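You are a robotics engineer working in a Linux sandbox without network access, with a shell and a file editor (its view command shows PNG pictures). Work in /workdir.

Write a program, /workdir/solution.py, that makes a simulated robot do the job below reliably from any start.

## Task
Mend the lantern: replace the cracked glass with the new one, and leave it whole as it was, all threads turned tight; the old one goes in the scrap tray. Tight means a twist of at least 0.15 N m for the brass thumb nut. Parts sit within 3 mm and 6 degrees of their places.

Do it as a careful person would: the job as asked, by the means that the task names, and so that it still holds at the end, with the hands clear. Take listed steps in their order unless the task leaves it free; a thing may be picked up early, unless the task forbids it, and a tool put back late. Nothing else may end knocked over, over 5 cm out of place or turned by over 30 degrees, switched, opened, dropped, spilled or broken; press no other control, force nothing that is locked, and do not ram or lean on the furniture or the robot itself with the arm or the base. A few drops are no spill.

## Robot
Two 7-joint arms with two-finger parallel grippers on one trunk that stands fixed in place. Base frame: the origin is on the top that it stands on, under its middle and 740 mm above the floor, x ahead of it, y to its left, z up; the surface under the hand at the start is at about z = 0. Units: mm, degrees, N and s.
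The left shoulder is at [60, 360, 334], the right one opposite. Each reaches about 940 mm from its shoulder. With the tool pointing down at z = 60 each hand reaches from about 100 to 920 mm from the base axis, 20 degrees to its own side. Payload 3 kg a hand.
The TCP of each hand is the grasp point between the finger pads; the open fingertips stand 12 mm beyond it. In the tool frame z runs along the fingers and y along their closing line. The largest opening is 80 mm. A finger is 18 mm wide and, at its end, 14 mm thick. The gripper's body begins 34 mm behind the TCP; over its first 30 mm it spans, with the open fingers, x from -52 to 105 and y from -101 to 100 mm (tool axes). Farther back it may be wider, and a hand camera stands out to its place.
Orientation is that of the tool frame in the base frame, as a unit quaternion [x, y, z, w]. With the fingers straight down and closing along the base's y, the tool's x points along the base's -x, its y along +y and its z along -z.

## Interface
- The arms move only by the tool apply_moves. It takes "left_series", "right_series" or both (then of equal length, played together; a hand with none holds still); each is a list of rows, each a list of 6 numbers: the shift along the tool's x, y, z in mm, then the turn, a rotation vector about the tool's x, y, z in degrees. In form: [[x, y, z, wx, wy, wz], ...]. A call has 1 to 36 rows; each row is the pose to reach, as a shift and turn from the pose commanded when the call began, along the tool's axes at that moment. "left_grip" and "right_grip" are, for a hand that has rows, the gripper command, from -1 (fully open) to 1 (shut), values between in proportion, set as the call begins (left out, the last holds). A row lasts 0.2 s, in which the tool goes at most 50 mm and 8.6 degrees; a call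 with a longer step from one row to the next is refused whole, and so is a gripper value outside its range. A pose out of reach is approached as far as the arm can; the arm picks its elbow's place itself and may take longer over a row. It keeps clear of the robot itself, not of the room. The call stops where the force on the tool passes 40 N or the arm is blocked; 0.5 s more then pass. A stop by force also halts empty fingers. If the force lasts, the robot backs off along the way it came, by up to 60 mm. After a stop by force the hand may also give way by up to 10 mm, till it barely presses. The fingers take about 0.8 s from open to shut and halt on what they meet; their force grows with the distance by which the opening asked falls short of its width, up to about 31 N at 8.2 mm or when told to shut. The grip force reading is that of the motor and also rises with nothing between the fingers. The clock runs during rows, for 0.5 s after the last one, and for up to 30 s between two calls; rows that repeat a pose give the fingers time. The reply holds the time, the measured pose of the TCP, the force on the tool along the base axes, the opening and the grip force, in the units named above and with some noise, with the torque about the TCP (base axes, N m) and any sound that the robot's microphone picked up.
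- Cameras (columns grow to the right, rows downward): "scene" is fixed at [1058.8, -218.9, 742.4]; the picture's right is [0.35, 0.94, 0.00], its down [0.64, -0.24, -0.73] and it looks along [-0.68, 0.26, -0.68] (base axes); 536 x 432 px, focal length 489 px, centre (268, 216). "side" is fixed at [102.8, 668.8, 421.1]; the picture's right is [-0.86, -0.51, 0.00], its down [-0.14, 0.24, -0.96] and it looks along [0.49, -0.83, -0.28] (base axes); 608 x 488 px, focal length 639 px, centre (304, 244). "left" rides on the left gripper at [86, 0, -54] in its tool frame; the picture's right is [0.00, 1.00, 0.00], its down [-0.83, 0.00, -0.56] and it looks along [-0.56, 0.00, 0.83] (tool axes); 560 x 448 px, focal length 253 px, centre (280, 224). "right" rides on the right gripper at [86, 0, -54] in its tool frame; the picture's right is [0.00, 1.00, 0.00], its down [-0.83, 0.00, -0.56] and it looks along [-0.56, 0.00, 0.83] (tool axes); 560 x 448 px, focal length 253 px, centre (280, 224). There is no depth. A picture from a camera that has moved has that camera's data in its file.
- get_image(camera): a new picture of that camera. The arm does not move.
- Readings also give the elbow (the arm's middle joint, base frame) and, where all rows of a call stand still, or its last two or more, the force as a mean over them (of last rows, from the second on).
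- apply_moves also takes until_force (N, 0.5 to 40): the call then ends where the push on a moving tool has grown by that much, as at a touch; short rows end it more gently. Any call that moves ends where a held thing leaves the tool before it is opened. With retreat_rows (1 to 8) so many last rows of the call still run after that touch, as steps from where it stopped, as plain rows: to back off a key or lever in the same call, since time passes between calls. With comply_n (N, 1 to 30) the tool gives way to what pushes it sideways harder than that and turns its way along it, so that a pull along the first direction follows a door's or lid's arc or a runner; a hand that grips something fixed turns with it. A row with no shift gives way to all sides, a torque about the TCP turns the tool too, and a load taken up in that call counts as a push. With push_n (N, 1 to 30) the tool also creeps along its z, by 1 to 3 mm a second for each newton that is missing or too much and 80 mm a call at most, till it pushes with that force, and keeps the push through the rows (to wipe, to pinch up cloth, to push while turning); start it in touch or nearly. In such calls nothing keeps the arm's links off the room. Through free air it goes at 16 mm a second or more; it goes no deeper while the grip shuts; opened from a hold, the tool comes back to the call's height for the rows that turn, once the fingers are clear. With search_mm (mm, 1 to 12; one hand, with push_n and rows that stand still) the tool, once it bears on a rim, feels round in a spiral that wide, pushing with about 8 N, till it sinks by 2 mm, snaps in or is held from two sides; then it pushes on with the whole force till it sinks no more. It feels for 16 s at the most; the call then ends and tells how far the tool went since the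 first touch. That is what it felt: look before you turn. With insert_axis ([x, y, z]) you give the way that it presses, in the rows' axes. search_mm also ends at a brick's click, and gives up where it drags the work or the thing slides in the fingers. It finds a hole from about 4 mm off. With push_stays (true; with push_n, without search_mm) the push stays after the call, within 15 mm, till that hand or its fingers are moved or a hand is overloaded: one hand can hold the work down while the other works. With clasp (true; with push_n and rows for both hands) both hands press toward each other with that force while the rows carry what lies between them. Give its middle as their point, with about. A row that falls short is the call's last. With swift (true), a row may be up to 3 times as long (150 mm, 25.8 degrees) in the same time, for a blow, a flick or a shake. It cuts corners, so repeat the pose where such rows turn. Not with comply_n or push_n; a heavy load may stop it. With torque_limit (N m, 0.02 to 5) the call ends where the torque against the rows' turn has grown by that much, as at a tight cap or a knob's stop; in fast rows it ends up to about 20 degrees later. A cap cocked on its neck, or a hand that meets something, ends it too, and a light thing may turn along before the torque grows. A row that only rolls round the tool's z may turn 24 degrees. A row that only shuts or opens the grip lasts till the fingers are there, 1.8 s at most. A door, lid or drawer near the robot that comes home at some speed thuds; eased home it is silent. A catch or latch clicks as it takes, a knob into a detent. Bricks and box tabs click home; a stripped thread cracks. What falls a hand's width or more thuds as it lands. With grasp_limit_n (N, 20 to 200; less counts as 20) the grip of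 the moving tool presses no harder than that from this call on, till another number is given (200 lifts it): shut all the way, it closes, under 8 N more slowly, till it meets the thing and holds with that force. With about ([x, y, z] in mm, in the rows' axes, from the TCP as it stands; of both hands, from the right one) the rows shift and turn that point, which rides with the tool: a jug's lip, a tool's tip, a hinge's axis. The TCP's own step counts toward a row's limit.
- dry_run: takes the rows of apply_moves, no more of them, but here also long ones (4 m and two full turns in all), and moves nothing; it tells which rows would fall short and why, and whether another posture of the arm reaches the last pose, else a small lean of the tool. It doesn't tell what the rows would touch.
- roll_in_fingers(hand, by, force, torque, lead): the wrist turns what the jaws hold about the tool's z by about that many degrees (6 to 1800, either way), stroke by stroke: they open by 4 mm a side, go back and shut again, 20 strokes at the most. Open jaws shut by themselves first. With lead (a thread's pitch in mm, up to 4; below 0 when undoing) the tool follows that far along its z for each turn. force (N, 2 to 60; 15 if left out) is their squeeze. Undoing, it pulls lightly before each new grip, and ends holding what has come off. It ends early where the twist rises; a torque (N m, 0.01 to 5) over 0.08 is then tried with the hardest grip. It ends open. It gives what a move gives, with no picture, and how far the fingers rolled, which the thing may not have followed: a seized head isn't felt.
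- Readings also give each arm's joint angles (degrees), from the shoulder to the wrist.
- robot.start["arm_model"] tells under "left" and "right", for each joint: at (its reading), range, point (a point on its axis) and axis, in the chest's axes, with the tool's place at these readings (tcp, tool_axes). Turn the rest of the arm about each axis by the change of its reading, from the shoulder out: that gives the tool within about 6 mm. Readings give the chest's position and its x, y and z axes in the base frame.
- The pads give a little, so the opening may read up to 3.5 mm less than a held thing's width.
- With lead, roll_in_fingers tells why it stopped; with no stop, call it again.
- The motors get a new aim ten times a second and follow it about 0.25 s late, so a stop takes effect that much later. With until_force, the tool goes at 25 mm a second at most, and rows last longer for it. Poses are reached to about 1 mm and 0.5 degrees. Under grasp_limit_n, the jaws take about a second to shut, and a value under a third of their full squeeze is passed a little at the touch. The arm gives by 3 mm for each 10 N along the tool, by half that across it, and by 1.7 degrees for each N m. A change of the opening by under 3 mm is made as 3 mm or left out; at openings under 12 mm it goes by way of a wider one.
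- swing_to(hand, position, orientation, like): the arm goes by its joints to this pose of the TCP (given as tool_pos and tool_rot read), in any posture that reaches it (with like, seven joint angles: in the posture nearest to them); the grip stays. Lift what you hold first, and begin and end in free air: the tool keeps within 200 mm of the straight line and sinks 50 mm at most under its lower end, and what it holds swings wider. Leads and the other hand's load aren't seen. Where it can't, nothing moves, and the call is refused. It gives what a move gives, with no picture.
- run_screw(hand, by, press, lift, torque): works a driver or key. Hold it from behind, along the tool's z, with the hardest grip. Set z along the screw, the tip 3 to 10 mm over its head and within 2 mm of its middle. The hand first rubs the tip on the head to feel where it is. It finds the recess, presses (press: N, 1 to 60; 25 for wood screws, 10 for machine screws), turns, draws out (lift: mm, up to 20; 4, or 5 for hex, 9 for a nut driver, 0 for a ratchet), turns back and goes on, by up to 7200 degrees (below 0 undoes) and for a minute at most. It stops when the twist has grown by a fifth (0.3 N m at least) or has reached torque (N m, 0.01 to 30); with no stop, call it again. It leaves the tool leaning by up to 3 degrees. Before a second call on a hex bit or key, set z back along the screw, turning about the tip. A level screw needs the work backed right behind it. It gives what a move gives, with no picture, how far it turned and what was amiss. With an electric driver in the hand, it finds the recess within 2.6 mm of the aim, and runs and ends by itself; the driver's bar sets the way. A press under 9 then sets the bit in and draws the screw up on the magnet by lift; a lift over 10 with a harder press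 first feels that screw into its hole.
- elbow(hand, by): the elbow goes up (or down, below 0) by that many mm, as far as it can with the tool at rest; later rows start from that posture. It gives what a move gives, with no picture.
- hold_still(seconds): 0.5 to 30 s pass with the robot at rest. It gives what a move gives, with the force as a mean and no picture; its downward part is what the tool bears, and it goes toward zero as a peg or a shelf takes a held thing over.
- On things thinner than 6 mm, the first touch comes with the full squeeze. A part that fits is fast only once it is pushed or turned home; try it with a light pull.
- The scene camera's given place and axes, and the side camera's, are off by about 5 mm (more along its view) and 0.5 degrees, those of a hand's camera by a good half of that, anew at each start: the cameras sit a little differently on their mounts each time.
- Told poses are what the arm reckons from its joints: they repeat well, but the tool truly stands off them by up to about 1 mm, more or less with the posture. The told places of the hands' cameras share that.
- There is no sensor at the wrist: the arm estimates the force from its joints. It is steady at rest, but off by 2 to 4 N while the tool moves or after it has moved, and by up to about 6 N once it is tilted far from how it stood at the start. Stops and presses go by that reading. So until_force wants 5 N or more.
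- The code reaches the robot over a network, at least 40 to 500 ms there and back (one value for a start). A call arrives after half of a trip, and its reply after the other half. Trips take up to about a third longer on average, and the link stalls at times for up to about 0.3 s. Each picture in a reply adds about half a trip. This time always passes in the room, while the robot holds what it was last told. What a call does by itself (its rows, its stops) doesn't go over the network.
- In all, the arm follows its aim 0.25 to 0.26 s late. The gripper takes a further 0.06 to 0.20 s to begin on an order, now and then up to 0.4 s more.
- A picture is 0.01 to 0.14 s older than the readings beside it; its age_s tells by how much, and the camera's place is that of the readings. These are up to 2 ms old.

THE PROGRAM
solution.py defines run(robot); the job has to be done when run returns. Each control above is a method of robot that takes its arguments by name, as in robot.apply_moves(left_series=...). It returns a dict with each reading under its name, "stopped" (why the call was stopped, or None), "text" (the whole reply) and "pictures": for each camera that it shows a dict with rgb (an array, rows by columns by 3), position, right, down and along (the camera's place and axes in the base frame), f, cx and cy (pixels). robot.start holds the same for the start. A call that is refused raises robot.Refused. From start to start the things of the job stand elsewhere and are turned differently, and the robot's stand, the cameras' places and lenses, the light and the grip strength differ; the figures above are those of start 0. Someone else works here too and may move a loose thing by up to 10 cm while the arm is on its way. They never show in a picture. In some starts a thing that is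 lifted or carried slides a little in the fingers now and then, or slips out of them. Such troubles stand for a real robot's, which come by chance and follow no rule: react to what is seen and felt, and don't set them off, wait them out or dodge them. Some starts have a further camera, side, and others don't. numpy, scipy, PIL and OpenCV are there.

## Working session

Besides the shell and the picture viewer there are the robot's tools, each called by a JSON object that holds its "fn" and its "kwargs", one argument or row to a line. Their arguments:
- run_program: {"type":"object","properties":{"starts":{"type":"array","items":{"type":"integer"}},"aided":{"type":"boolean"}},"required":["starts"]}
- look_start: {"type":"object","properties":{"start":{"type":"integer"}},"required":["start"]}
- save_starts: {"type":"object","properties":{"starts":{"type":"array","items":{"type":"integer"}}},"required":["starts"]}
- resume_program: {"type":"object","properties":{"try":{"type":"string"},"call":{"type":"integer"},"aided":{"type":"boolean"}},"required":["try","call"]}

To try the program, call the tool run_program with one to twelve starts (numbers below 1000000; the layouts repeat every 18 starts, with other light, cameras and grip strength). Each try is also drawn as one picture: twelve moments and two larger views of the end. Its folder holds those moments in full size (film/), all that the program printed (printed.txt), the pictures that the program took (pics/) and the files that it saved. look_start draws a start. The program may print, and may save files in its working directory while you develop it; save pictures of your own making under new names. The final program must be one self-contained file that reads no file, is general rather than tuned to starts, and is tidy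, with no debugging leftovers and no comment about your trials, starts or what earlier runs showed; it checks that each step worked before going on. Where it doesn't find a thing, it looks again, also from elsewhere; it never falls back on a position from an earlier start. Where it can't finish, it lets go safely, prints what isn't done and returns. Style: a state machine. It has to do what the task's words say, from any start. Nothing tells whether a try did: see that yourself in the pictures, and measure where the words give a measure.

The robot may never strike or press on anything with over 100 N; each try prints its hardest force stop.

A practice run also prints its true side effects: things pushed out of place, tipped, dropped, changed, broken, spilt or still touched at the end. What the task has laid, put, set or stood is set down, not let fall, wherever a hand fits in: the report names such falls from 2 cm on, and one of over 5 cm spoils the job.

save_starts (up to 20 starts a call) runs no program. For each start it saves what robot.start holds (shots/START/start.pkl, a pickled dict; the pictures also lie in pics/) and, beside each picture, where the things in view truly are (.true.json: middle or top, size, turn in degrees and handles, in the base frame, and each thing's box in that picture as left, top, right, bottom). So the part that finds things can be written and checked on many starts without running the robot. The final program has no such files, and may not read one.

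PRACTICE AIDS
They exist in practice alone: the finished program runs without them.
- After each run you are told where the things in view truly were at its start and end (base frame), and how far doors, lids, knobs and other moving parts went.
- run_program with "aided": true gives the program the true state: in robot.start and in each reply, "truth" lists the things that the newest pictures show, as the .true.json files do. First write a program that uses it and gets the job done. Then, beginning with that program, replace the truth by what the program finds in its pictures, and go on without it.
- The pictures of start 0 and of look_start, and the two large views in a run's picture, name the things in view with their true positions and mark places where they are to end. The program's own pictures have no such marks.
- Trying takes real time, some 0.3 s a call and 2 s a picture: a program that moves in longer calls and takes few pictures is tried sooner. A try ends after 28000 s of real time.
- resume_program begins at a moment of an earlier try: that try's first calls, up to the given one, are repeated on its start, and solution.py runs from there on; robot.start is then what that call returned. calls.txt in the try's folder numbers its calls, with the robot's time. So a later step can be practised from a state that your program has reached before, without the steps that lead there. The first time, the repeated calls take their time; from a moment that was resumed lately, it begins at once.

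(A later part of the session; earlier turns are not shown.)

```bash
cd /workdir; cat dev/p3_arm.py
```

```text
# ---------------------------------------------------------------------------------- clearance

# What stands in the room: a rectangle widened by a radius, whose top rises from front to back.
Block = namedtuple("Block", "pose half_x half_y radius front back bottom", defaults=[0.0])


def post(place, radius, top, bottom=0.0):
    return Block(Pose.upright(at_height(place, 0)), 0.0, 0.0, radius, top, top, bottom)


def wall(start, end, radius, top):
    return Block(Pose.upright(at_height((start + end) / 2, 0), bearing(end - start)), length(end - start) / 2, 0.0, radius, top, top)


def level_discs(places, radius):
    return np.c_[places, np.full(len(places), radius)][:, None]


def lowered(pose, discs):
    """Discs (x, y, z, radius) that lie across a pose's z, as level ones that reach as low."""
    sag = discs[:, 3:] * np.sin(np.radians(pose.tilt))
    return np.c_[pose(discs[:, :3]) - sag * UP, discs[:, 3]]


def lift_needed(discs, blocks, margin, under=False):
    """How far level discs must rise to clear the blocks; below 0 where they do.  With under, they may pass beneath."""
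    floor = np.full(discs.shape[:-1], -1000.0)
    reach = discs[..., 3] + margin
    for block in blocks:
        local = block.pose.inverse()(discs[..., :3])
        near = length((abs(local[..., :2]) - [block.half_x, block.half_y]).clip(0)) < block.radius + reach
        if under:
            near &= discs[..., 2] + 35.0 > block.bottom
        part = ((local[..., 1] + reach + block.half_y) / max(2 * block.half_y, 1.0)).clip(0, 1)
        floor = np.where(near, np.maximum(floor, block.front + (block.back - block.front) * part), floor)
    return (floor + 0.6 * margin - discs[..., 2]).max(-1)


# The hand as discs in the tool's frame: body, back, camera and wrist.
HAND = np.array([(x, y, -34, 18) for x in (-14, 14) for y in np.linspace(-84, 84, 8)]
                + [(-36, -10, -41, 16), (-36, 10, -41, 16), (48, 0, -34, 22), (68, 0, -34, 22), (85, 0, -34, 22), (80, 0, -70, 26)]
                + [(x, y, z, 26) for x in (-22, 22) for y in (-76, -25, 25, 76) for z in (-75, -120)] + [(0, 0, -165, 50)], float)


def fingers(opening):
    return np.array([(0, side * (opening / 2 + out), z, radius)
                     for side in (-1, 1) for out, z, radius in ((7, 12, 11), (17, -10, 14))])


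def off_table(pose, opening):
    return lowered(pose, fingers(opening))[:, 2].min() > 1.5 and lowered(pose, HAND)[:, 2].min() > 8.0


# ---------------------------------------------------------------------------------- the arms

class Trouble(Exception):
    """A step did not work."""


class OutOfSight(Trouble):
    """The lantern or the tray has to be looked for again."""


def line(start, end, step, turn_step=7.5):
    """Poses along the straight way from a pose (left out) to another."""
    shift = end.place - start.place
    rotation = Rotation.from_matrix(end.axes @ start.axes.T).as_rotvec(degrees=True)
    count = int(max(length(shift) / step, length(rotation) / turn_step)) + 1
    return [Pose(start.place + t * shift, turn(t * rotation) @ start.axes) for t in np.arange(1, count + 1) / count]


class Arm:
    """One arm with its hand and camera.  The aim is the pose last commanded."""
    UPPER_ARM, FOREARM, WRIST_BACK, WRIST_UP = 326.6, 392.8, 88.0, 207.0
    MAX_ROWS, WIDE, MARGIN, SLIDE = 36, 80.0, 14.0, 9.0
    DETOURS = ((0, 0), (-90, 0), (90, 0), (0, -90), (0, 90), (-180, 0), (0, -180), (0, 180))

    def __init__(self, robot, readings, side):
        self.robot, self.readings, self.side = robot, readings, side
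        self.outward = 1.0 if side == "left" else -1.0
        model = readings["arm_model"][side]
        self.shoulder = Pose(readings["chest position"], np.array(readings["chest axes"]).T)(model["point"][1])
        self.roll_range = model["range"][6]
        self.camera, self.aim, self.load, self.parked = Camera(), self.pose, None, None

    def reading(self, name):
        return np.array(self.readings[f"{self.side}_{name}"], float)

    @property
    def pose(self):
        return Pose(self.reading("tool_pos"), Rotation.from_quat(self.reading("tool_rot")).as_matrix())

    @property
    def opening(self):
        return float(self.reading("grip_width"))

    def polar(self, place):
        """Distance and direction of a place from the shoulder, seen from above."""
        offset = at_height(place, 0) - at_height(self.shoulder, 0)
        return float(length(offset)), float(bearing(offset))

    def roll(self, pose):
        """About what the last joint reads at a pose."""
        middle = np.mean(self.roll_range)
        return middle + wrap(self.outward * (pose.yaw - self.polar(pose.place)[1]) - middle)

    def wrist(self, pose):
        return pose([0, 0, -self.WRIST_UP]) - self.WRIST_BACK * heading(self.polar(pose.place)[1])

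    def spans(self, pose, slack=0.0):
        """Whether a pose lies in the arm's range, the rest of the robot left aside.  Poses on the way get some slack."""
        return (self.polar(pose.place)[0] > 270 - 2 * slack
                and 220 - slack < length(self.wrist(pose) - self.shoulder) < 700 + slack
                and self.roll_range[0] + 3 < self.roll(pose) < self.roll_range[1] - 3)

    def serves(self, place):
        return 290 < self.polar(place)[0] < 750

    def limbs(self, whole):
        """The arm's fixed column or all of it, as it hides things in pictures."""
        foot, elbow, wrist = at_height(self.shoulder, 40), self.reading("elbow"), self.wrist(self.pose)
        limbs = [(foot - [30, 0, 0], foot, 95), (at_height(foot, 100), self.shoulder, 80)]
        if whole:
            limbs += [(self.shoulder, elbow, 80), (elbow, wrist, 70), (wrist, self.pose([0, 0, -60]), 90)]
        return limbs

    def discs(self, pose, opening, slide=0.0):
        """The underside of hand, forearm and load at a pose, if the load slides down by so much."""
        wrist = self.wrist(pose)
        span = length(self.shoulder - wrist)
        along = (self.shoulder - wrist) / span
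        across = (UP - along * along[2]) / length(along[:2])
        cosine = np.clip((self.FOREARM ** 2 + span ** 2 - self.UPPER_ARM ** 2) / (2 * self.FOREARM * span), -1, 1)
        forearm, sideways = cosine * along + np.sqrt(1 - cosine ** 2) * across, np.cross(along, across)
        limb = [wrist + out * forearm + aside * sideways - 62 * UP
                for out in np.linspace(0, self.FOREARM, 6) for aside in ((-75, 0, 75) if out < 170 else (0,))]
        discs = [lowered(pose, np.r_[fingers(opening), HAND]), level_discs(limb, 55.0)[:, 0]]
        if self.load:
            discs.append(lowered((pose * self.load.held).raised(-slide), self.load.discs))
        return np.concatenate(discs)

    def rows(self, poses):
        rows, last = [], np.zeros(3)
        for pose in poses:
            step = self.aim.inverse() * pose
            rotation = Rotation.from_matrix(step.axes).as_rotvec(degrees=True)
            other_way = rotation * (1 - 360.0 / max(length(rotation), 1e-9))
            last = min(rotation, other_way, key=lambda way: length(way - last))
            rows.append([round(float(value), 3) + 0.0 for value in np.r_[step.place, last]])
        return rows

    def call(self, control, **arguments):
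        try:
            reply = getattr(self.robot, control)(**arguments)
        except self.robot.Refused as refusal:
            raise Trouble(f"{control} was refused: {refusal}") from refusal
        self.readings.update(reply)
        return reply

    def reaches(self, poses):
        """How many of the poses, one after the other, the robot itself finds in reach and clear of its body."""
        try:
            text = self.robot.dry_run(**{f"{self.side}_series": self.rows(poses)})["text"]
        except self.robot.Refused:
            return 0
        short = re.search(r"fall short: row (\d+)", text)
        return len(poses) if "every row is in reach" in text else int(short[1]) - 1 if short else 0

    def play(self, poses, opening=None, **options):
        """Sends the tool through poses.  Tells whether a limit given in the options ended the move."""
        self.parked, feeling = None, bool(options)
        if opening is not None:
            options[f"{self.side}_grip"] = float(np.clip(1 - 2 * opening / self.WIDE, -1, 1))
        for first in range(0, len(poses), self.MAX_ROWS):
            batch = poses[first:first + self.MAX_ROWS]
            reply = self.call("apply_moves", **{f"{self.side}_series": self.rows(batch)}, **options)
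            astray = length(self.pose.place - batch[-1].place) > 8.0
            self.aim = self.pose if reply["stopped"] or astray or "push_n" in options else batch[-1]
            slipped = "left the tool" in str(reply["stopped"])
            if self.load and (slipped or not self.load.fits(self.opening)):
                part, self.load = self.load, None
                part.lose(self.pose.place)
                raise Trouble(f"the {part.name} left the fingers")
            if reply["stopped"] and feeling and not slipped:
                return True
            if reply["stopped"] or (astray and not feeling):
                raise Trouble(f"the {self.side} arm did not get there: {reply['stopped'] or 'out of reach'}")
        return False

    def grip(self, opening):
        self.play([self.aim], opening)

    def move(self, goal, step=25.0):
        self.play(line(self.aim, goal, step) + [goal])

    def settle(self, goal):
        """Moves to a pose in free air, and corrects for what the arm falls short."""
        for _ in range(3):
            self.aim = self.pose
            self.move(goal, 15.0)
            if length(self.pose.place - goal.place) < 0.35:
                break

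    def feel_to(self, goal, step, force):
        """Moves to a pose unless it meets something, and tells whether it did."""
        return self.play(line(self.aim, goal, step), until_force=force)

    def feel(self, rise, step, force):
        return self.feel_to(self.aim.raised(rise), step, force)

    def rolled(self, yaw, step=23.5):
        """Poses that only roll the hand from its aim to a yaw."""
        angle = wrap(self.aim.yaw - yaw)
        count = int(abs(angle) / step) + 1
        return [self.aim.turned(angle * t * UP) for t in np.arange(1, count + 1) / count]

    def route(self, goal, blocks, opening, detour, rolling):
        """Poses from the aim to a goal: round the shoulder, and over the blocks with a margin.

        The detour goes outward and sideways; rolling is the stretch of the way in which the hand rolls.
        A load is carried no higher than it has to be; an empty hand stays up till it is there.
        """
        start, step = self.aim, 24.0 if self.load else 36.0
        (r0, a0), (r1, a1) = self.polar(start.place), self.polar(goal.place)
        roll = self.outward * (self.roll(goal) - self.roll(start))
        leans = [Rotation.from_matrix(Pose.downward(p.place, p.yaw).axes.T @ p.axes).as_rotvec(degrees=True)
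                 for p in (start, goal)]
        way = np.hypot(abs(r1 - r0) + np.pi * abs(detour[0]), np.radians(abs(a1 - a0)) * max(r0, r1) + np.pi * abs(detour[1]))
        t = np.linspace(0, 1, int(max(way / step, (abs(a1 - a0 + roll) + length(leans[1] - leans[0])) / 8.0)) + 2)
        radii = r0 + t * (r1 - r0) + detour[0] * np.sin(np.pi * t)
        angles = a0 + t * (a1 - a0) + np.degrees(detour[1] / max(r0, r1)) * np.sin(np.pi * t)
        yaws = start.yaw + angles - a0 + roll * np.interp(t, rolling, (0, 1))
        z = (min if self.load else max)(start.place[2], goal.place[2])
        poses = [Pose.downward(at_height(self.shoulder + radius * heading(angle), z), yaw).turned(lean)
                 for radius, angle, yaw, lean in zip(radii, angles, yaws, np.linspace(*leans, len(t)))]
        discs = np.array([self.discs(pose, opening, self.SLIDE) for pose in poses])
        lifts = np.maximum(lift_needed(discs, blocks, self.MARGIN), 8.0 - discs[..., 2].min(-1))
        lifts = ndimage.maximum_filter1d(lifts.clip(0), 3)
        lifts = np.minimum(np.maximum.accumulate(lifts), np.maximum.accumulate(lifts[::-1])[::-1])
        path = [start]
        for pose in [pose.raised(lift) for pose, lift in zip(poses, lifts)] + [goal]:
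            rise = pose.place[2] - path[-1].place[2]
            if abs(rise) > 10.0:
                corner = path[-1].raised(rise) if rise > 0 else pose.raised(-rise)
                path += line(path[-1], corner, 1.3 * step, 8.3) + [corner]
            path += line(path[-1], pose, 1.3 * step, 8.3)
        return path[1:] + [goal]

    def plan(self, poses, blocks, opening, cost):
        """The cheapest way to the first of some poses from which the others can be reached too, or None."""
        if not all(self.spans(pose) for pose in poses):
            return None
        far = length(poses[0].place[:2] - self.aim.place[:2]) > 80
        even = [(detour, (0, 1)) for detour in self.DETOURS[:None if far else 1]]
        uneven = [(detour, rolling) for detour in self.DETOURS[:5] for rolling in ((0, 0.5), (0.5, 1))]
        for ways in (even, uneven):
            paths = [self.route(poses[0], blocks, opening, *way) for way in ways]
            for path in sorted((path for path in paths if all(self.spans(pose, 15.0) for pose in path[2:])), key=cost)[:4]:
                chosen = np.unique(np.linspace(0, len(path) - 1, self.MAX_ROWS - len(poses)).round().astype(int))
                reached = self.reaches([path[i] for i in chosen] + poses)
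                if reached >= len(chosen) - 2:
                    return path if reached == len(chosen) + len(poses) else None
        return None

    def parkings(self, target):
        """Poses in which this arm leaves a place to the other, the best first.  The last is off to its side.

        For a place close by, it stands in line with it: the shoulder's bulges then do not point toward it.
        """
        distance, toward = self.polar(target)
        stands = [(angle, radius, z) for angle, radius, z in ((wrap(toward + 180), 600, 500), (toward, 500, 700))
                  if distance < 300 and -60 < self.outward * angle < 115]
        stands.append((self.outward * np.clip(self.outward * toward + 95, 10, 50), 430, 400))
        return [Pose.downward(at_height(self.shoulder + radius * heading(angle), z), angle) for angle, radius, z in stands]

    def park(self, pose):
        self.move(Pose(at_height(self.aim.place, max(self.aim.place[2], 380.0)), self.aim.axes), 36.0)
        posture = [float(-self.outward * pose.yaw), 0.0, 0.0, 100.0, 0.0, 70.0, 0.0]
        self.call("swing_to", hand=self.side, position=pose.place.tolist(),
                  orientation=Rotation.from_matrix(pose.axes).as_quat().tolist(), like=posture)
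        self.aim, self.parked = self.pose, pose
```

```bash
cd /workdir; cat dev/p4_place.py
```

```text
# ---------------------------------------------------------------------------------- the parts

class Where(Enum):
    """On the table a part stands upright; astray it lies anyhow, or on something."""
    LANTERN, HAND, TABLE, TRAY, ASTRAY, LOST = range(6)


class Part:
    """A loose part.  tiers are its radii up to given heights over its body; grip is the TCP's height over its underside.

    held is its pose in the tool's frame, and span its width between the pads.  It is askew when it needs
    a new grip before it can be fitted.
    """

    def __init__(self, name, shape, body, tiers, seat, grip, width, opening):
        self.name, self.shape, self.body, self.seat = name, shape, body, np.array(seat, float)
        tiers = [(body.radius, z) for z in np.linspace(0, body.height, 2 + int(body.height / 35))] + tiers
        self.discs = np.array([(0, 0, z, radius) for radius, z in tiers])
        self.radius, self.height = body.radius, tiers[-1][1]
        self.grip, self.width, self.span, self.opening = grip, width, width, opening
        self.where, self.pose, self.held, self.askew, self.tight = Where.LANTERN, None, None, False, False

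    def fits(self, opening):
        return abs(opening - self.span) < 4.5

    def lose(self, place):
        self.where, self.pose, self.span = Where.LOST, Pose.upright(at_height(place, 0)), self.width

    def middle(self, pose):
        return pose(self.body.height / 2 * UP)

    def flipped(self, pose):
        """The pose with the body in the same place, but the other way up."""
        return pose.backed(-self.body.height).turned((180, 0, 0))

    def blocks(self, pose):
        lows, highs = lowered(pose, self.discs), lowered(pose, self.discs * (1, 1, 1, -1))
        return [post(low, low[3], high[2], lows[:, 2].min()) for low, high in zip(lows, highs)]

    def clouds(self, pose):
        return [pose(np.r_[ring(radius + 2, -1, 16), ring(radius + 2, top + 1, 16)]) for _, _, top, radius in self.discs]


def make_nut(end):
    return Part("nut", NUT, NUT_BODY, [], (end * ROD_OFFSET, 0, NUT_SEAT), 15.0, 23.5, 44.0)


def make_roof():
    tiers = [(35.0, 16.0), (CHIMNEY_R, CHIMNEY_TOP), (10.0, ROOF_H)]
    return Part("roof", ROOF, ROOF_BODY, tiers, (0, 0, COLLAR_TOP), 38.0, 27.7, 60.0)


def make_glass(name, body):
    return Part(name, GLASS, body, [], (0, 0, FOOT_H), 97.0, 55.0, 80.0)


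# ---------------------------------------------------------------------------------- the workplace

class Workplace:
    """The robot and what it knows of the table: where things are, how to see them and how to get there."""

    def __init__(self, robot):
        self.robot, self.readings = robot, dict(robot.start)
        self.arms = [Arm(robot, self.readings, side) for side in ("right", "left")]
        self.fixed = {name: Camera() for name in ("scene", "side") if name in robot.start["pictures"]}
        self.main = self.arms[0]
        self.nuts, self.roof = [make_nut(1), make_nut(-1)], make_roof()
        self.old, self.new = make_glass("cracked glass", OLD_BODY), make_glass("new glass", NEW_BODY)
        self.new.where = Where.LOST
        self.parts = self.nuts + [self.roof, self.old, self.new]
        self.lantern = self.tray = self.leaflet = self.table = None

    def other(self, arm):
        return self.arms[1 - self.arms.index(arm)]

    def seat_of(self, part):
        return Pose.upright(self.lantern(part.seat), self.lantern.yaw)

    def pose_of(self, part):
        return self.seat_of(part) if part.where is Where.LANTERN else part.pose

    def blocks(self, without=()):
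        """All that a hand must keep clear of.  without names parts, "lantern" or "tray"."""
        blocks = [post((0, 0), 60.0, 135.0)] + [post(arm.shoulder, 85.0, 100.0) for arm in self.arms]
        if self.leaflet:
            blocks.append(Block(self.leaflet, LEAFLET_SIZE[0] / 2, LEAFLET_SIZE[1] / 2, 12.0, 10.0, LEAFLET_SIZE[2]))
        if self.tray and "tray" not in without:
            corners = self.tray(np.array([(-1, -1, 0), (1, -1, 0), (1, 1, 0), (-1, 1, 0)]) * (*TRAY_SIZE, 0) / 2)
            blocks += [wall(corners[i - 1], corners[i], 5.0, TRAY_H) for i in range(4)]
        if self.lantern and "lantern" not in without:
            blocks += [post(self.lantern.place, radius, top)
                       for radius, top in ((FOOT_R, FOOT_H), (SEAT_R, SEAT_TOP), (CANDLE_R, CANDLE_TOP))]
            blocks += [post(self.lantern(nut.seat), COLLAR_R, ROD_TOP) for nut in self.nuts]
        for part in self.parts:
            inside = part.where is Where.LANTERN and ("lantern" in without or not self.lantern)
            if part not in without and not inside and part.where not in (Where.HAND, Where.LOST):
                blocks += part.blocks(self.pose_of(part))
        return blocks

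    def free_spots(self, part, arms, blocks):
        """Places on bare table where a part can stand, in range of the given arms: the best first, well apart.

        Good places are near the lantern, roomy, far from the table's edge and off the ways that the glasses go.
        """
        places = grid(self.lantern.place, 540.0, 12.0)
        places = places[self.table.bare(places[:, None] + ring(part.radius + 8, 0, 12)).all(-1)]
        for arm in self.arms:
            distance = length(places - at_height(arm.shoulder, 0))
            places = places[(distance > 320) & (distance < 715) if arm in arms else distance > 270]
        discs, to_edge = level_discs(places, part.radius), self.table.edge_distance(places) - part.radius
        ends = [self.tray] + [self.new.pose] * (self.new.where is Where.TABLE)
        ways = [wall(self.lantern.place, at_height(end.place, 0), GLASS_R, 1.0) for end in ends]
        cost = (length(places - self.lantern.place) - 1.5 * to_edge.clip(0, 100) - 1.5 * to_edge.clip(0, 60)
                + 60 * (lift_needed(discs, ways, 14.0) > 0) + sum(45 * (lift_needed(discs, blocks, room) > 0) for room in (30, 50)))
        fine = (to_edge > 25) & (lift_needed(discs, blocks, 14.0) < 0)
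        spots = []
        for place in places[fine][np.argsort(cost[fine])]:
            if len(spots) < 40 and all(length(place - spot) > 40 for spot in spots):
                spots.append(place)
        return spots

    # ------------------------------------------------------------------ getting there

    def arms_for(self, *places):
        """Both arms: first the one that serves the places better, the earlier ones counting more."""
        return sorted([self.main, self.other(self.main)], key=lambda arm: [not arm.serves(place) for place in places])

    def try_go(self, arm, choices, opening=None):
        """Moves to the first pose of the first choice (a list of poses) that the arm can do all of."""
        def cost(path):
            places = np.array([pose.place for pose in path])
            near_edge = (100 - self.table.edge_distance(places)).clip(0) / 25 if arm.load else 0
            return (1 + places[:, 2] / 150 + near_edge).sum()

        blocks = self.blocks()
        for poses in choices:
            path = arm.plan(poses, blocks, arm.opening if opening is None else opening, cost)
            if path:
                arm.play(path, opening)
                return poses
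        return None

    def go(self, arm, choices, opening=None):
        """As try_go, but with the other arm making room."""
        for _ in self.making_room(arm, choices[0][0].place) if choices else ():
            poses = self.try_go(arm, choices, opening)
            if poses:
                return poses
        raise Trouble(f"the {arm.side} arm finds no way")

    def making_room(self, arm, place):
        """Yields each time that the other arm has left a place to this one, in one way after another."""
        other = self.other(arm)
        if other.parked:
            yield
        for parking in other.parkings(place):
            if self.park(other, parking):
                yield

    def park(self, arm, parking):
        """Parks an arm, once the other has backed away from its shoulder.  Tells whether it had to move."""
        if arm.parked and length(arm.parked.place - parking.place) < 30:
            return False
        other = self.other(arm)
        if arm.polar(other.aim.place)[0] < 340:
            distance, toward = other.polar(other.aim.place)
            places = [at_height(other.shoulder + radius * heading(toward), other.aim.place[2])
                      for radius in np.arange(distance, 300, -40)]
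            poses = [Pose(place, other.aim.axes) for place in places if arm.polar(place)[0] > 340]
            self.try_go(other, [[pose.raised(max(self.lift_for(other, pose), 0.0))] for pose in poses])
        arm.park(parking)
        return True

    def lift_for(self, arm, pose):
        """How far a hand would have to rise from a pose to be well clear of everything."""
        return lift_needed(arm.discs(pose, arm.WIDE), self.blocks(), arm.MARGIN)

    def yaws_at(self, arm, place):
        """All yaws of the hand at a place, the easiest first."""
        yaws = arm.polar(place)[1] + np.arange(-180.0, 180.0, 15.0)
        return sorted(yaws, key=lambda yaw: abs(wrap(yaw - arm.aim.yaw)) + abs(arm.roll(Pose.downward(place, yaw)) + 20))

    def clear_choices(self, arm, poses, opening, distance, blocks):
        """For those poses at which the hand is clear: a pose to come from, and the pose.  The roomiest come first.

        A load comes from above, an empty hand along its fingers; either from that distance at least.
        """
        choices, everything = {22.0: [], 12.0: [], 4.0: []}, self.blocks()
        for pose in filter(arm.spans, poses):
            way = [(pose.raised if arm.load else pose.backed)(by)
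                   for by in np.r_[np.linspace(0, distance, 4), distance + np.arange(20, 200, 20)]]
            discs = np.array([arm.discs(stop, opening) for stop in way])
            margins = [margin for margin in choices if (lift_needed(discs[:4], blocks, margin, under=True) < 0).all()]
            starts = np.flatnonzero(lift_needed(discs[3:], everything, 10.0) < 0)
            if margins and len(starts):
                choices[margins[0]].append([way[3 + starts[0]], pose])
        return sum(choices.values(), [])

    # ------------------------------------------------------------------ looking

    def view(self, name):
        picture = self.robot.get_image(camera=name)["pictures"][name]
        limbs = [MAST] + [limb for arm in self.arms for limb in arm.limbs(arm.side != name)]
        for arm in self.arms:
            if arm.side == name:
                load = arm.load.clouds(arm.pose * arm.load.held) if arm.load else ()
                return View(picture, arm.camera, limbs, arm.pose, arm.opening, load)
        return View(picture, self.fixed[name], limbs)

    def look_round(self, arm, centre, stands, swings):
        """Views of a place from several sides.  stands are heights and distances to stand back, the best first."""
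        views = []
        for _ in self.making_room(arm, centre):
            for swing in swings:
                yaws = arm.polar(centre)[1] + swing + np.array([0, -25, 25])
                poses = [Pose.downward(at_height(centre, z) - back * heading(yaw), yaw) for z, back in stands for yaw in yaws]
                if self.try_go(arm, [[pose] for pose in poses if self.lift_for(arm, pose) < 0], arm.WIDE):
                    views.append(self.view(arm.side))
            if len(views) > 1:
                break
        if arm.camera.wood is None:
            learn_wood(views, centre)
        return views

    def overview(self, arm, centre):
        return self.look_round(arm, centre, ((450, 120), (420, 220), (400, 0)), (0, -80, 80))

    def close_views(self, arm, centre, z):
        return self.look_round(arm, centre, ((z, 0), (z + 50, 0), (z + 50, 90), (z + 130, 130)), (70, 0, -70))

    def calibrate(self, arm, shape, pose, freedom, z, more_views=()):
        """Learns how a hand's camera sits on its mount, from views round a thing; gives the thing's pose, or None."""
        self.park(self.other(arm), self.other(arm).parkings(pose.place)[0])
        views = self.close_views(arm, pose.place, z)
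        result = fit(views + list(more_views), shape, pose, freedom, 12.0, arm.camera) if len(views) > 1 else None
        return result.pose if result and result.good else None

    def lantern_shape(self):
        heights = [nut.seat[2] if nut.where is Where.LANTERN else None for nut in self.nuts]
        return lantern_shape(self.roof.where is Where.LANTERN, heights, Where.LANTERN in (self.old.where, self.new.where))

    def refit_lantern(self, views, reach):
        """Brings the lantern's pose up to date, and tells whether the views show it."""
        result = fit(views, self.lantern_shape(), self.lantern, STANDING_TURNED)
        if not result.good:
            place = (find_lantern if self.roof.where is Where.LANTERN else find_foot)(views, self.lantern.place, reach)[0].place
            turns = [Pose.upright(place, self.lantern.yaw + swing) for swing in range(-48, 49, 6)]
            result = best_fit(views, self.lantern_shape(), turns, STANDING_TURNED, 12.0)
        if result.good:
            self.lantern = result.pose
        return result.good

    def measure_lantern(self, view):
        """Brings the lantern's pose up to date, and gives how far it was off."""
        before = self.lantern
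        if not self.refit_lantern([view], 130.0):
            raise OutOfSight("the lantern is not where it was")
        return max(length(self.lantern(nut.seat) - before(nut.seat)) for nut in self.nuts)

    def turn_about(self, nut, view):
        """How far the lantern has turned about a nut's rod; brings its pose up to date."""
        rod, shape = at_height(self.lantern(nut.seat), 0), self.lantern_shape()
        foot = shape._replace(edges=shape.edges[:1], enough=0.5)

        def swung(angle):
            return Pose.upright(rod, angle) * self.lantern.shifted(-rod)
        result = fit([view], foot, self.lantern, STANDING)
        if not result.good:
            result = best_fit([view], foot, [swung(angle) for angle in range(-80, 81, 8)], STANDING)
        if not result.good or abs(length(result.pose.place - rod) - ROD_OFFSET) > 4.0:
            raise Trouble("the lantern has moved")
        angle = float(wrap(bearing(result.pose.place - rod) - bearing(self.lantern.place - rod)))
        self.lantern = swung(angle)
        return angle

    def find_tray(self, views, centre, reach):
        """Looks for the tray, and tells whether the views show it."""
        blocks = self.blocks(["tray", self.old])

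        def allowed(places):
            return (self.table.edge_distance(places) > 0) & (lift_needed(level_discs(places, 55.0), blocks, 0.0) < 0)
        pose, score = find_tray(views, centre, reach, allowed)
        if score > 0.3:
            self.tray = pose
        return score > 0.3

    def guesses(self, part, views, centre, reach, standing=False, ruled_out=()):
        """Where a part may be, going by some views: up to three poses with their scores, the best first."""
        blocks = self.blocks([part])
        taken = list(ruled_out) + [other.middle(self.pose_of(other)) for other in self.parts if other is not part
                                   and other.shape is part.shape and other.where not in (Where.HAND, Where.LOST)]

        def allowed(middles):
            free = lift_needed(level_discs(middles, 0.0), blocks, 0.0) < part.radius / 4
            return np.all([free] + [length(middles - place) > 0.6 * part.radius + 10 for place in taken], axis=0)
        places = grid(centre, reach, part.body.step)
        places = places[self.table.edge_distance(places) > 0]
        if not views or not len(places):
            return []
        supports = lift_needed(level_discs(places, part.radius), blocks, 0.0).clip(0, ROD_TOP)
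        return [found for found in find_body(views, part.body, places, supports, allowed, standing) if found[1] > 0.15][:3]

    def match(self, part, views, pose, freedom):
        """Fits a part's outline to views, from a rough pose.  A level roof's turn is told by its holes."""
        if part is not self.roof:
            return fit(views, part.shape, pose, freedom, 7.0)
        rim = fit(views, ROOF_RIM, pose, freedom, 16.0)
        if rim.pose.tilt > 12.0 or not rim.good:
            return rim
        turns = [rim.pose.turned(yaw * UP) for yaw in np.arange(0.0, 180.0, 7.5)]
        return best_fit(views, ROOF, turns, freedom[:5] + (20,), 6.0)

    def find_standing(self, part, views, centre, reach):
        """The pose in which views show a part standing at the centre's height, or None."""
        for guess, _ in self.guesses(part, views, centre, reach, standing=True):
            result = self.match(part, views, guess.raised(centre[2]), STANDING)
            if result.good:
                return result.pose
        return None

    def measure(self, arm, part):
        """Brings a standing part's pose up to date from where the hand is, and gives how far it was off."""
        view, before = self.view(arm.side), self.pose_of(part)
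        if part.where is Where.LANTERN:
            return self.measure_lantern(view)
        result = fit([view], part.shape, before, STANDING_TURNED if part is self.roof else STANDING, 6.0)
        pose = result.pose if result.good else self.find_standing(part, [view], before.place, 130.0)
        if not pose:
            part.lose(before.place)
            raise Trouble(f"the {part.name} does not stand where it should")
        swing = wrap(2 * (pose.yaw - before.yaw)) / 2 if part is self.roof else 0.0
        part.pose = Pose.upright(pose.place, before.yaw + swing)
        return length(pose.place - before.place)

    def examine(self, arm, part, guess):
        """Takes a close look at where a part seems to be.  Gives its pose, or None."""
        middle = part.middle(guess)
        views = self.close_views(arm, middle, middle[2] + part.radius + 120)
        if len(views) < 2:
            return None
        found = self.guesses(part, views, middle, 50.0)
        poses = [guess] + [pose for pose, _ in found + self.guesses(part, views, middle, 50.0, standing=True)[:1]]
        if part in self.nuts:
            flat = best_fit(views, NUT, [Pose.upright(part.middle(pose)).raised(-NUT_H / 2) for pose in poses], UPRIGHT)
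            return flat.pose if flat.good else found[0][0] if found and found[0][1] > 0.65 else None
        if part is not self.roof:
            poses += [Pose.tipped(middle, unit(guess.axes[:, 2] + 0.18 * lean)).backed(GLASS_H / 2) for lean in ring(1, 0, 6)]
        result = max((self.match(part, views, pose, ANYHOW) for pose in poses), key=lambda result: (result.good, result.support))
        return result.pose if result.good else None

    def note(self, part, pose):
        """Notes where a part has been found.  A roof that slants much is taken to lie on its back."""
        off_seat = pose.place - self.lantern(part.seat)
        ends = self.tray.inverse()(pose([np.zeros(3), part.height * UP]))
        part.where, part.pose = Where.ASTRAY, part.flipped(pose) if part is self.roof and pose.tilt > 30 else pose
        if part is self.old and (abs(ends[:, :2]) < np.array(TRAY_SIZE) / 2).all() and ends[:, 2].min() < TRAY_H:
            part.where = Where.TRAY
        elif pose.tilt < 3.0 and length(off_seat[:2]) < 4.0 and abs(off_seat[2]) < 3.0:
            part.where = Where.LANTERN
        elif pose.tilt < 3.0 and pose.place[2] < 2.5:
            part.where, part.pose = Where.TABLE, Pose.upright(at_height(pose.place, 0), pose.yaw)

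    def measure_load(self, arm, view):
        """Brings the pose of what a hand holds up to date; it may have slid down and swung between the pads.

        One view hardly tells a nut that has slid down from one that has slid sideways: down is taken as likelier.
        """
        part, view = arm.load, view.showing_load()
        freedom = (1, 6, 6, 6, 0.5, 6) if part is self.roof else (0.5 if part in self.nuts else 6, 0.5, 6, 0, 6, 0)
        slides = [Pose((0, 0, part.grip / 14 * down), turn((0, swing, 0))) for down in (0, 1, 2) for swing in range(-30, 31, 6)]
        result = fit([view], part.shape, view.tool * part.held, freedom, 5.0)
        if result.support < part.shape.enough + 0.2:
            other = best_fit([view], part.shape, [view.tool * slide * part.held for slide in slides], freedom, 5.0)
            result = other if other.support > result.support + 0.1 else result
        if result.good and part.held.tilt > 110:
            part.held = view.tool.inverse() * result.pose
        off_grip = length(part.held(part.grip * UP))
        part.askew = part.askew or not result.good or part.held.tilt < 175.5 or off_grip > 5.0
```

```bash
cd /workdir; sed -n 1,300p dev/p5_job.py
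```

```text
# ---------------------------------------------------------------------------------- the job

class State(Enum):
    """The states of the job; each value names the method that does the state's work."""
    SURVEY = "survey"
    LOOK_AGAIN = "look_again"
    SEARCH = "search"
    UNSCREW = "unscrew"
    PICK_UP = "pick_up"
    PUT_ASIDE = "put_aside"
    SCRAP = "scrap"
    SEAT_GLASS = "seat_glass"
    SEAT_ROOF = "seat_roof"
    SET_NUT = "set_nut"
    TIGHTEN = "tighten"
    INSPECT = "inspect"
    DONE = "done"


class Job(Workplace):
    """The state machine.  Each state checks its own work; the next follows from where the parts are."""
    MAX_TROUBLES, MAX_VISITS = 7, 20
    STROKE, STROKE_OPENING, SEATING_TWIST, TIGHT_TWIST, LAST_TURN = 35, 32.0, 0.25, 0.2, 10.0
    STROKE_HEIGHT = 151.5  # any lower, and the back of the hand rubs on the chimney's ring

    def __init__(self, robot):
        super().__init__(robot)
        self.surveyed = self.in_doubt = self.inspected = False
        self.troubles, self.visits = Counter(), Counter()

    def next_state(self):
        """The state that is due, and the part that it works on."""
        if not self.surveyed:
            return State.SURVEY, None
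        due = self.part_due()
        for arm in self.arms:
            part = arm.load
            if part and self.in_doubt:
                return State.PUT_ASIDE, part
            if part is self.old and arm.serves(self.tray.place):
                return State.SCRAP, part
            if part and part is due and self.goes_in(part) and arm is self.main and not part.askew:
                return {self.new: State.SEAT_GLASS, self.roof: State.SEAT_ROOF}.get(part, State.SET_NUT), part
            if part:
                return State.PUT_ASIDE, part
        if self.in_doubt:
            return State.LOOK_AGAIN, None
        for where, state in ((Where.LOST, State.SEARCH), (Where.ASTRAY, State.PICK_UP)):
            for part in self.parts:
                if part.where is where:
                    return state, part
        if due is None:
            return (State.DONE if self.inspected else State.INSPECT), None
        if due in self.nuts and due.where is Where.LANTERN:
            return (State.TIGHTEN if self.goes_in(due) else State.UNSCREW), due
        return State.PICK_UP, due

    def goes_in(self, part):
        """Whether a part's way is into the lantern, and not out of it."""
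        return part is self.new or (part is not self.old and self.new.where is Where.LANTERN)

    def parts_left(self):
        """The parts that are not yet where they belong."""
        return ([self.old] * (self.old.where is not Where.TRAY)
                + [part for part in (self.new, self.roof) if part.where is not Where.LANTERN]
                + [nut for nut in self.nuts if not nut.tight])

    def part_due(self):
        in_the_way = [part for part in self.nuts + [self.roof] if part.where is Where.LANTERN and not self.goes_in(part)]
        return next(iter(in_the_way + self.parts_left()), None)

    def run(self):
        step = self.next_state()
        while step[0] is not State.DONE:
            if self.troubles[step] >= self.MAX_TROUBLES or self.visits[step] >= self.MAX_VISITS:
                return self.give_up()
            self.visits[step] += 1
            try:
                getattr(self, step[0].value)(step[1])
            except Trouble as trouble:
                print(f"{step[0].name}: {trouble}")
                self.troubles[step] += 1
                self.in_doubt = self.in_doubt or isinstance(trouble, OutOfSight)
                self.recover()
            step = self.next_state()
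        print("The lantern is mended, and the cracked glass is in the tray.")

    def holder(self, part):
        return next(arm for arm in self.arms if arm.load is part)

    # ------------------------------------------------------------------ looking the job over

    def survey(self, _):
        fixed = [self.view(name) for name in self.fixed]
        pose, score = find_lantern(fixed + [self.view(arm.side) for arm in self.arms])
        centre = pose.place if score > 0.35 else WORK_CENTRE
        self.main = self.arms_for(centre)[0]
        arm, other = self.main, self.other(self.main)
        self.park(other, other.parkings(centre)[-1])
        views = self.overview(arm, centre)
        pose, score = find_lantern(views) if views else (None, 0.0)
        if score < 0.35:
            raise Trouble("the lantern is not in sight")
        for one_camera in [views] + [[view] for view in fixed]:
            learn_wood(one_camera, pose.place)
        self.lantern = Pose.upright(pose.place, find_rod_line(views, pose.place))
        self.table = TableMap(views + fixed, pose.place)
        leaflet, score = find_leaflet(views + fixed, pose, self.table)
        self.leaflet = leaflet if score > 0.2 else None
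        self.lantern = self.calibrate(arm, self.lantern_shape(), self.lantern, STANDING_TURNED, 240.0, views)
        if not self.lantern:
            raise Trouble("the lantern could not be measured")
        if not self.find_tray(views + fixed, pose.place, 450.0):
            raise Trouble("the tray is not in sight")
        self.new.pose = self.find_standing(self.new, views, pose.place, 450.0)
        self.new.where = Where.TABLE if self.new.pose else Where.LOST
        self.surveyed = True

    def look_again(self, _):
        """Looks for the lantern and the tray from higher up, and from another side each time."""
        visit = self.visits[State.LOOK_AGAIN, None]
        views = self.overview(self.main, self.lantern.place + 50 * (visit > 1) * heading(130.0 * visit))
        if not views or not self.refit_lantern(views, 250.0):
            raise Trouble("the lantern is not in sight")
        if self.old.where is not Where.TRAY and not self.find_tray(views + [self.view("scene")], self.tray.place, 250.0):
            raise Trouble("the tray is not in sight")
        self.in_doubt = False

    def search(self, part):
        """Looks for a part in its seat and where it was last, and then farther round."""
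        last = part.pose.place if part.pose else self.lantern.place
        if length((last - self.lantern(part.seat))[:2]) < 40 and part.pose:
            pose = self.examine(self.main, part, self.seat_of(part))
            if pose:
                return self.note(part, pose)
        ruled_out = []
        round_about = last + 260 * heading(np.arange(0.0, 360.0, 72.0) + 25 * self.troubles[State.SEARCH, part])
        for place in [last] + list(round_about[self.table.edge_distance(round_about) > 0]):
            for guess, _ in self.guesses(part, self.overview(self.arms_for(place)[0], place), place, 280.0, False, ruled_out):
                pose = self.examine(self.arms_for(guess.place)[0], part, guess)
                if pose:
                    return self.note(part, pose)
                ruled_out.append(part.middle(guess))
        raise Trouble(f"the {part.name} is not in sight")

    # ------------------------------------------------------------------ picking up

    def between_rods(self, arm):
        """Yaws at which the fingers go down beside the glass and clear of the rods."""
        yaws = [self.lantern.yaw + end + swing for swing in (22, -22, 10, -10, 0) for end in (0, 180)]
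        return sorted(yaws, key=lambda yaw: abs(arm.roll(Pose.downward(self.lantern.place, yaw)) + 45) > 140)

    def grasps(self, arm, part):
        """Poses of the hand in which it can take a part, in groups: the best group first."""
        pose = self.pose_of(part)
        axis = pose.axes[:, 2]
        if pose.tilt > 100:
            slope = unit(UP - axis[2] * axis)
            return [[Pose(part.middle(pose) + (ROOF_R - 12) * unit(slope + aside * np.cross(axis, slope)),
                          np.c_[np.cross(slope, side * axis), side * axis, -slope])
                     for aside in (0.0, -0.4, 0.4) for side in (1, -1)]]

        def hand(end, yaw, lean):
            place = part.middle(end) + (part.grip - NUT_H / 2) * UP if part in self.nuts else end(part.grip * UP)
            return Pose.downward(place, yaw, lean)
        if pose.tilt > (40 if part in self.nuts else 8):
            ends = [pose] + [part.flipped(pose)] * (pose.tilt > 70)
            return [[hand(end, bearing(end.axes[:, 2]) + 90 - 90 * side, side * portion * end.tilt)
                     for end in ends for side in (1, -1)]
                    for portion in ((0, 0.22, 0.4) if part in self.nuts else (0.5, 0.3, 0.7, 0.15, 0.9))]
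        if part is self.roof:
            best = sorted(pose.yaw + np.array([90.0, -90.0]), key=lambda yaw: abs(arm.roll(hand(pose, yaw, 0)) + 45))
        else:
            best = self.between_rods(arm) if part.where is Where.LANTERN else []
        others = [] if part.where is Where.LANTERN else self.yaws_at(arm, pose.place)
        return [[hand(pose, yaw, 0) for yaw in best]] + [[hand(pose, yaw, lean) for yaw in others] for lean in (0, -20, 35, -32)]

    def go_for(self, arm, part):
        """Takes the open hand before a part; gives the pose at which it will grip, in the part's frame."""
        blocks = self.blocks([part, "lantern"] if part.where is Where.LANTERN else [part])
        choices = []
        for group in self.grasps(arm, part):
            tips = [lowered(pose, fingers(part.opening)) for pose in group]
            lifts = [np.clip(max(lift_needed(tip, blocks, 4.5), 2.5 - tip[:, 2].min()), 0, 5) for tip in tips]
            poses = [pose.raised(lift) for pose, lift in zip(group, lifts) if off_table(pose.raised(lift), part.opening)]
            choices += self.clear_choices(arm, poses, part.opening, 75.0, blocks)[:8] if len(choices) < 8 else []
        return self.pose_of(part).inverse() * self.go(arm, choices, part.opening)[1]

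    def pick_up(self, part):
        goal = self.tray if part is self.old else self.lantern
        arms = self.arms_for(self.pose_of(part).place, goal.place)
        change = self.troubles[State.PICK_UP, part] % 3 == 2 and arms[1].serves(self.pose_of(part).place)
        arm, standing = self.main if part.where is Where.LANTERN else arms[int(change)], part.where is not Where.ASTRAY
        if not arm.camera.calibrated and part.where is Where.TABLE:
            self.calibrate(arm, part.shape, part.pose, (2, 2, 0, 0, 0, 0), part.height + 110)
        for _ in range(3):
            grasp = self.go_for(arm, part)
            if not standing or self.measure(arm, part) < 6.0:
                break
        else:
            raise Trouble(f"the {part.name} does not stay put")
        pose = self.pose_of(part) * grasp
        arm.settle(pose.backed(length(arm.aim.place - pose.place)))
        if arm.feel_to(pose, 5.0, 7.0):
            arm.move(pose.backed(75.0), 10.0)
            raise Trouble(f"the hand met something on its way to the {part.name}")
        if standing and self.measure(arm, part) > 4.0:
            raise Trouble(f"the {part.name} has moved")
        arm.settle(self.pose_of(part) * grasp)
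        arm.grip(0.0)
        self.take(arm, part, self.pose_of(part))

    def take(self, arm, part, pose):
        """Lifts a part that lies between the shut fingers at a pose, till it is clear of what is round it."""
        tool, was = arm.pose, part.where
        part.span = ROOF_T if pose.tilt > 100 else part.width
        if not part.fits(arm.opening):
            raise Trouble(f"the fingers missed the {part.name}")
        if part is not self.roof:
            axis = max(pose.axes[:, 2], -pose.axes[:, 2], key=lambda way: way @ tool.axes @ (0.2, 0, -1))
            across = tool.axes[:, 1] - (tool.axes[:, 1] @ axis) * axis
            pose = Pose(part.middle(pose), np.c_[np.cross(unit(across), axis), unit(across), axis]).backed(part.height / 2)
        part.held, part.where, part.askew, arm.load = tool.inverse() * pose, Where.HAND, was is Where.ASTRAY, part
        rise = max(lift_needed(lowered(pose, part.discs), self.blocks(), 0.0) + 11.0, 16.0)
        if arm.feel(rise, 5.0, 12.0):
            arm.feel_to(tool, 3.0, 6.0)
            self.let_go(arm, was)
            raise Trouble(f"the {part.name} sticks")
        self.measure_load(arm, self.view(arm.side))

    # ------------------------------------------------------------------ setting down

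    def let_go(self, arm, where):
        """Opens the hand and draws it clear of the part."""
        part, arm.load = arm.load, None
        pose, opening = arm.pose * part.held, min(part.opening, part.span + 20)
        part.pose = Pose.upright(at_height(pose.place, TRAY_FLOOR * (where is Where.TRAY)), pose.yaw)
        part.where, part.span = where, part.width
        arm.grip(opening)
        arm.move(arm.aim.backed(part.height - part.grip + 60), 12.0)

    @staticmethod
    def holding_at(arm, place, yaw):
        """The pose of a hand with the given yaw in which its load stands at a place.

        The load is as nearly upright as the hand can hold it without touching the table.
        """
        part = arm.load
        righting = (180.0 - part.held.tilt) * unit(np.cross(part.held.axes[:, 2], -UP))
        for portion in np.linspace(1, 0, 31):
            pose = Pose.downward(np.zeros(3), yaw).turned(portion * righting)
            carried = pose * part.held
            pose = pose.shifted(place - at_height(carried.place, lowered(carried, part.discs)[:, 2].min()))
            if off_table(pose, part.span + 20):
                break
        return pose

    @staticmethod
    def underside(arm):
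        """The height of the load's lowest point."""
        carried = arm.pose * arm.load.held
        return carried.place[2] - arm.load.radius * np.sin(np.radians(max(carried.tilt - 1.5, 0.0)))

    def lower(self, arm, z, slack=5.0):
        """Lowers the load till it bears on something, and gives how far over the height z that is."""
        gap = self.underside(arm) - z
        touched = gap > slack + 4 and arm.feel(slack + 3 - gap, 3.0, 7.0)
        if not touched and not arm.feel(z - slack - self.underside(arm), 1.2, 6.0):
            return -slack
        return self.underside(arm) - z

    def set_down(self, arm, place, where):
        """Stands the load at the place that it hangs over, lets go, and sees that it stands."""
        part = arm.load
        self.measure_load(arm, self.view(arm.side))
        arm.move(self.holding_at(arm, place, arm.aim.yaw).raised(max(self.underside(arm) - place[2], 15.0)))
        if self.lower(arm, place[2], 7.0) > 4.0:
            self.measure_load(arm, self.view(arm.side))
            self.lower(arm, place[2], 7.0)
        self.let_go(arm, where)
        self.measure(arm, part)

    def put_aside(self, part):
        """Stands the load on a free spot: one that the other arm can work at too, if that has to take it on."""
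        arm = self.holder(part)
        arms = self.arms if arm is not self.main or (part is self.old and not arm.serves(self.tray.place)) else [arm]
        blocks = self.blocks() + [post(self.tray.place, 55.0, TRAY_FLOOR + GLASS_H)]
        for_roof = self.free_spots(self.roof, arms, blocks)[:1] if self.roof.where is Where.LANTERN else []

        def clear(hand, poses):
            return [pose for pose in poses if hand.spans(pose) and lift_needed(
                np.r_[hand.discs(pose, part.opening), hand.discs(pose.backed(80), part.opening)], blocks, 20.0) < 0]
        choices = []
        for place in self.free_spots(part, arms, blocks + [post(spot, ROOF_R + 10, 5.0) for spot in for_roof]):
            facing = self.holding_at(arm, place, 0.0).shifted(-place)
            poses = [Pose.upright(place, yaw) * facing for yaw in self.yaws_at(arm, place)]
            if all(len(clear(hand, poses)) > 2 for hand in arms):
                choices += [[pose.raised(25.0), pose] for pose in clear(arm, poses)[:9:4]]
```

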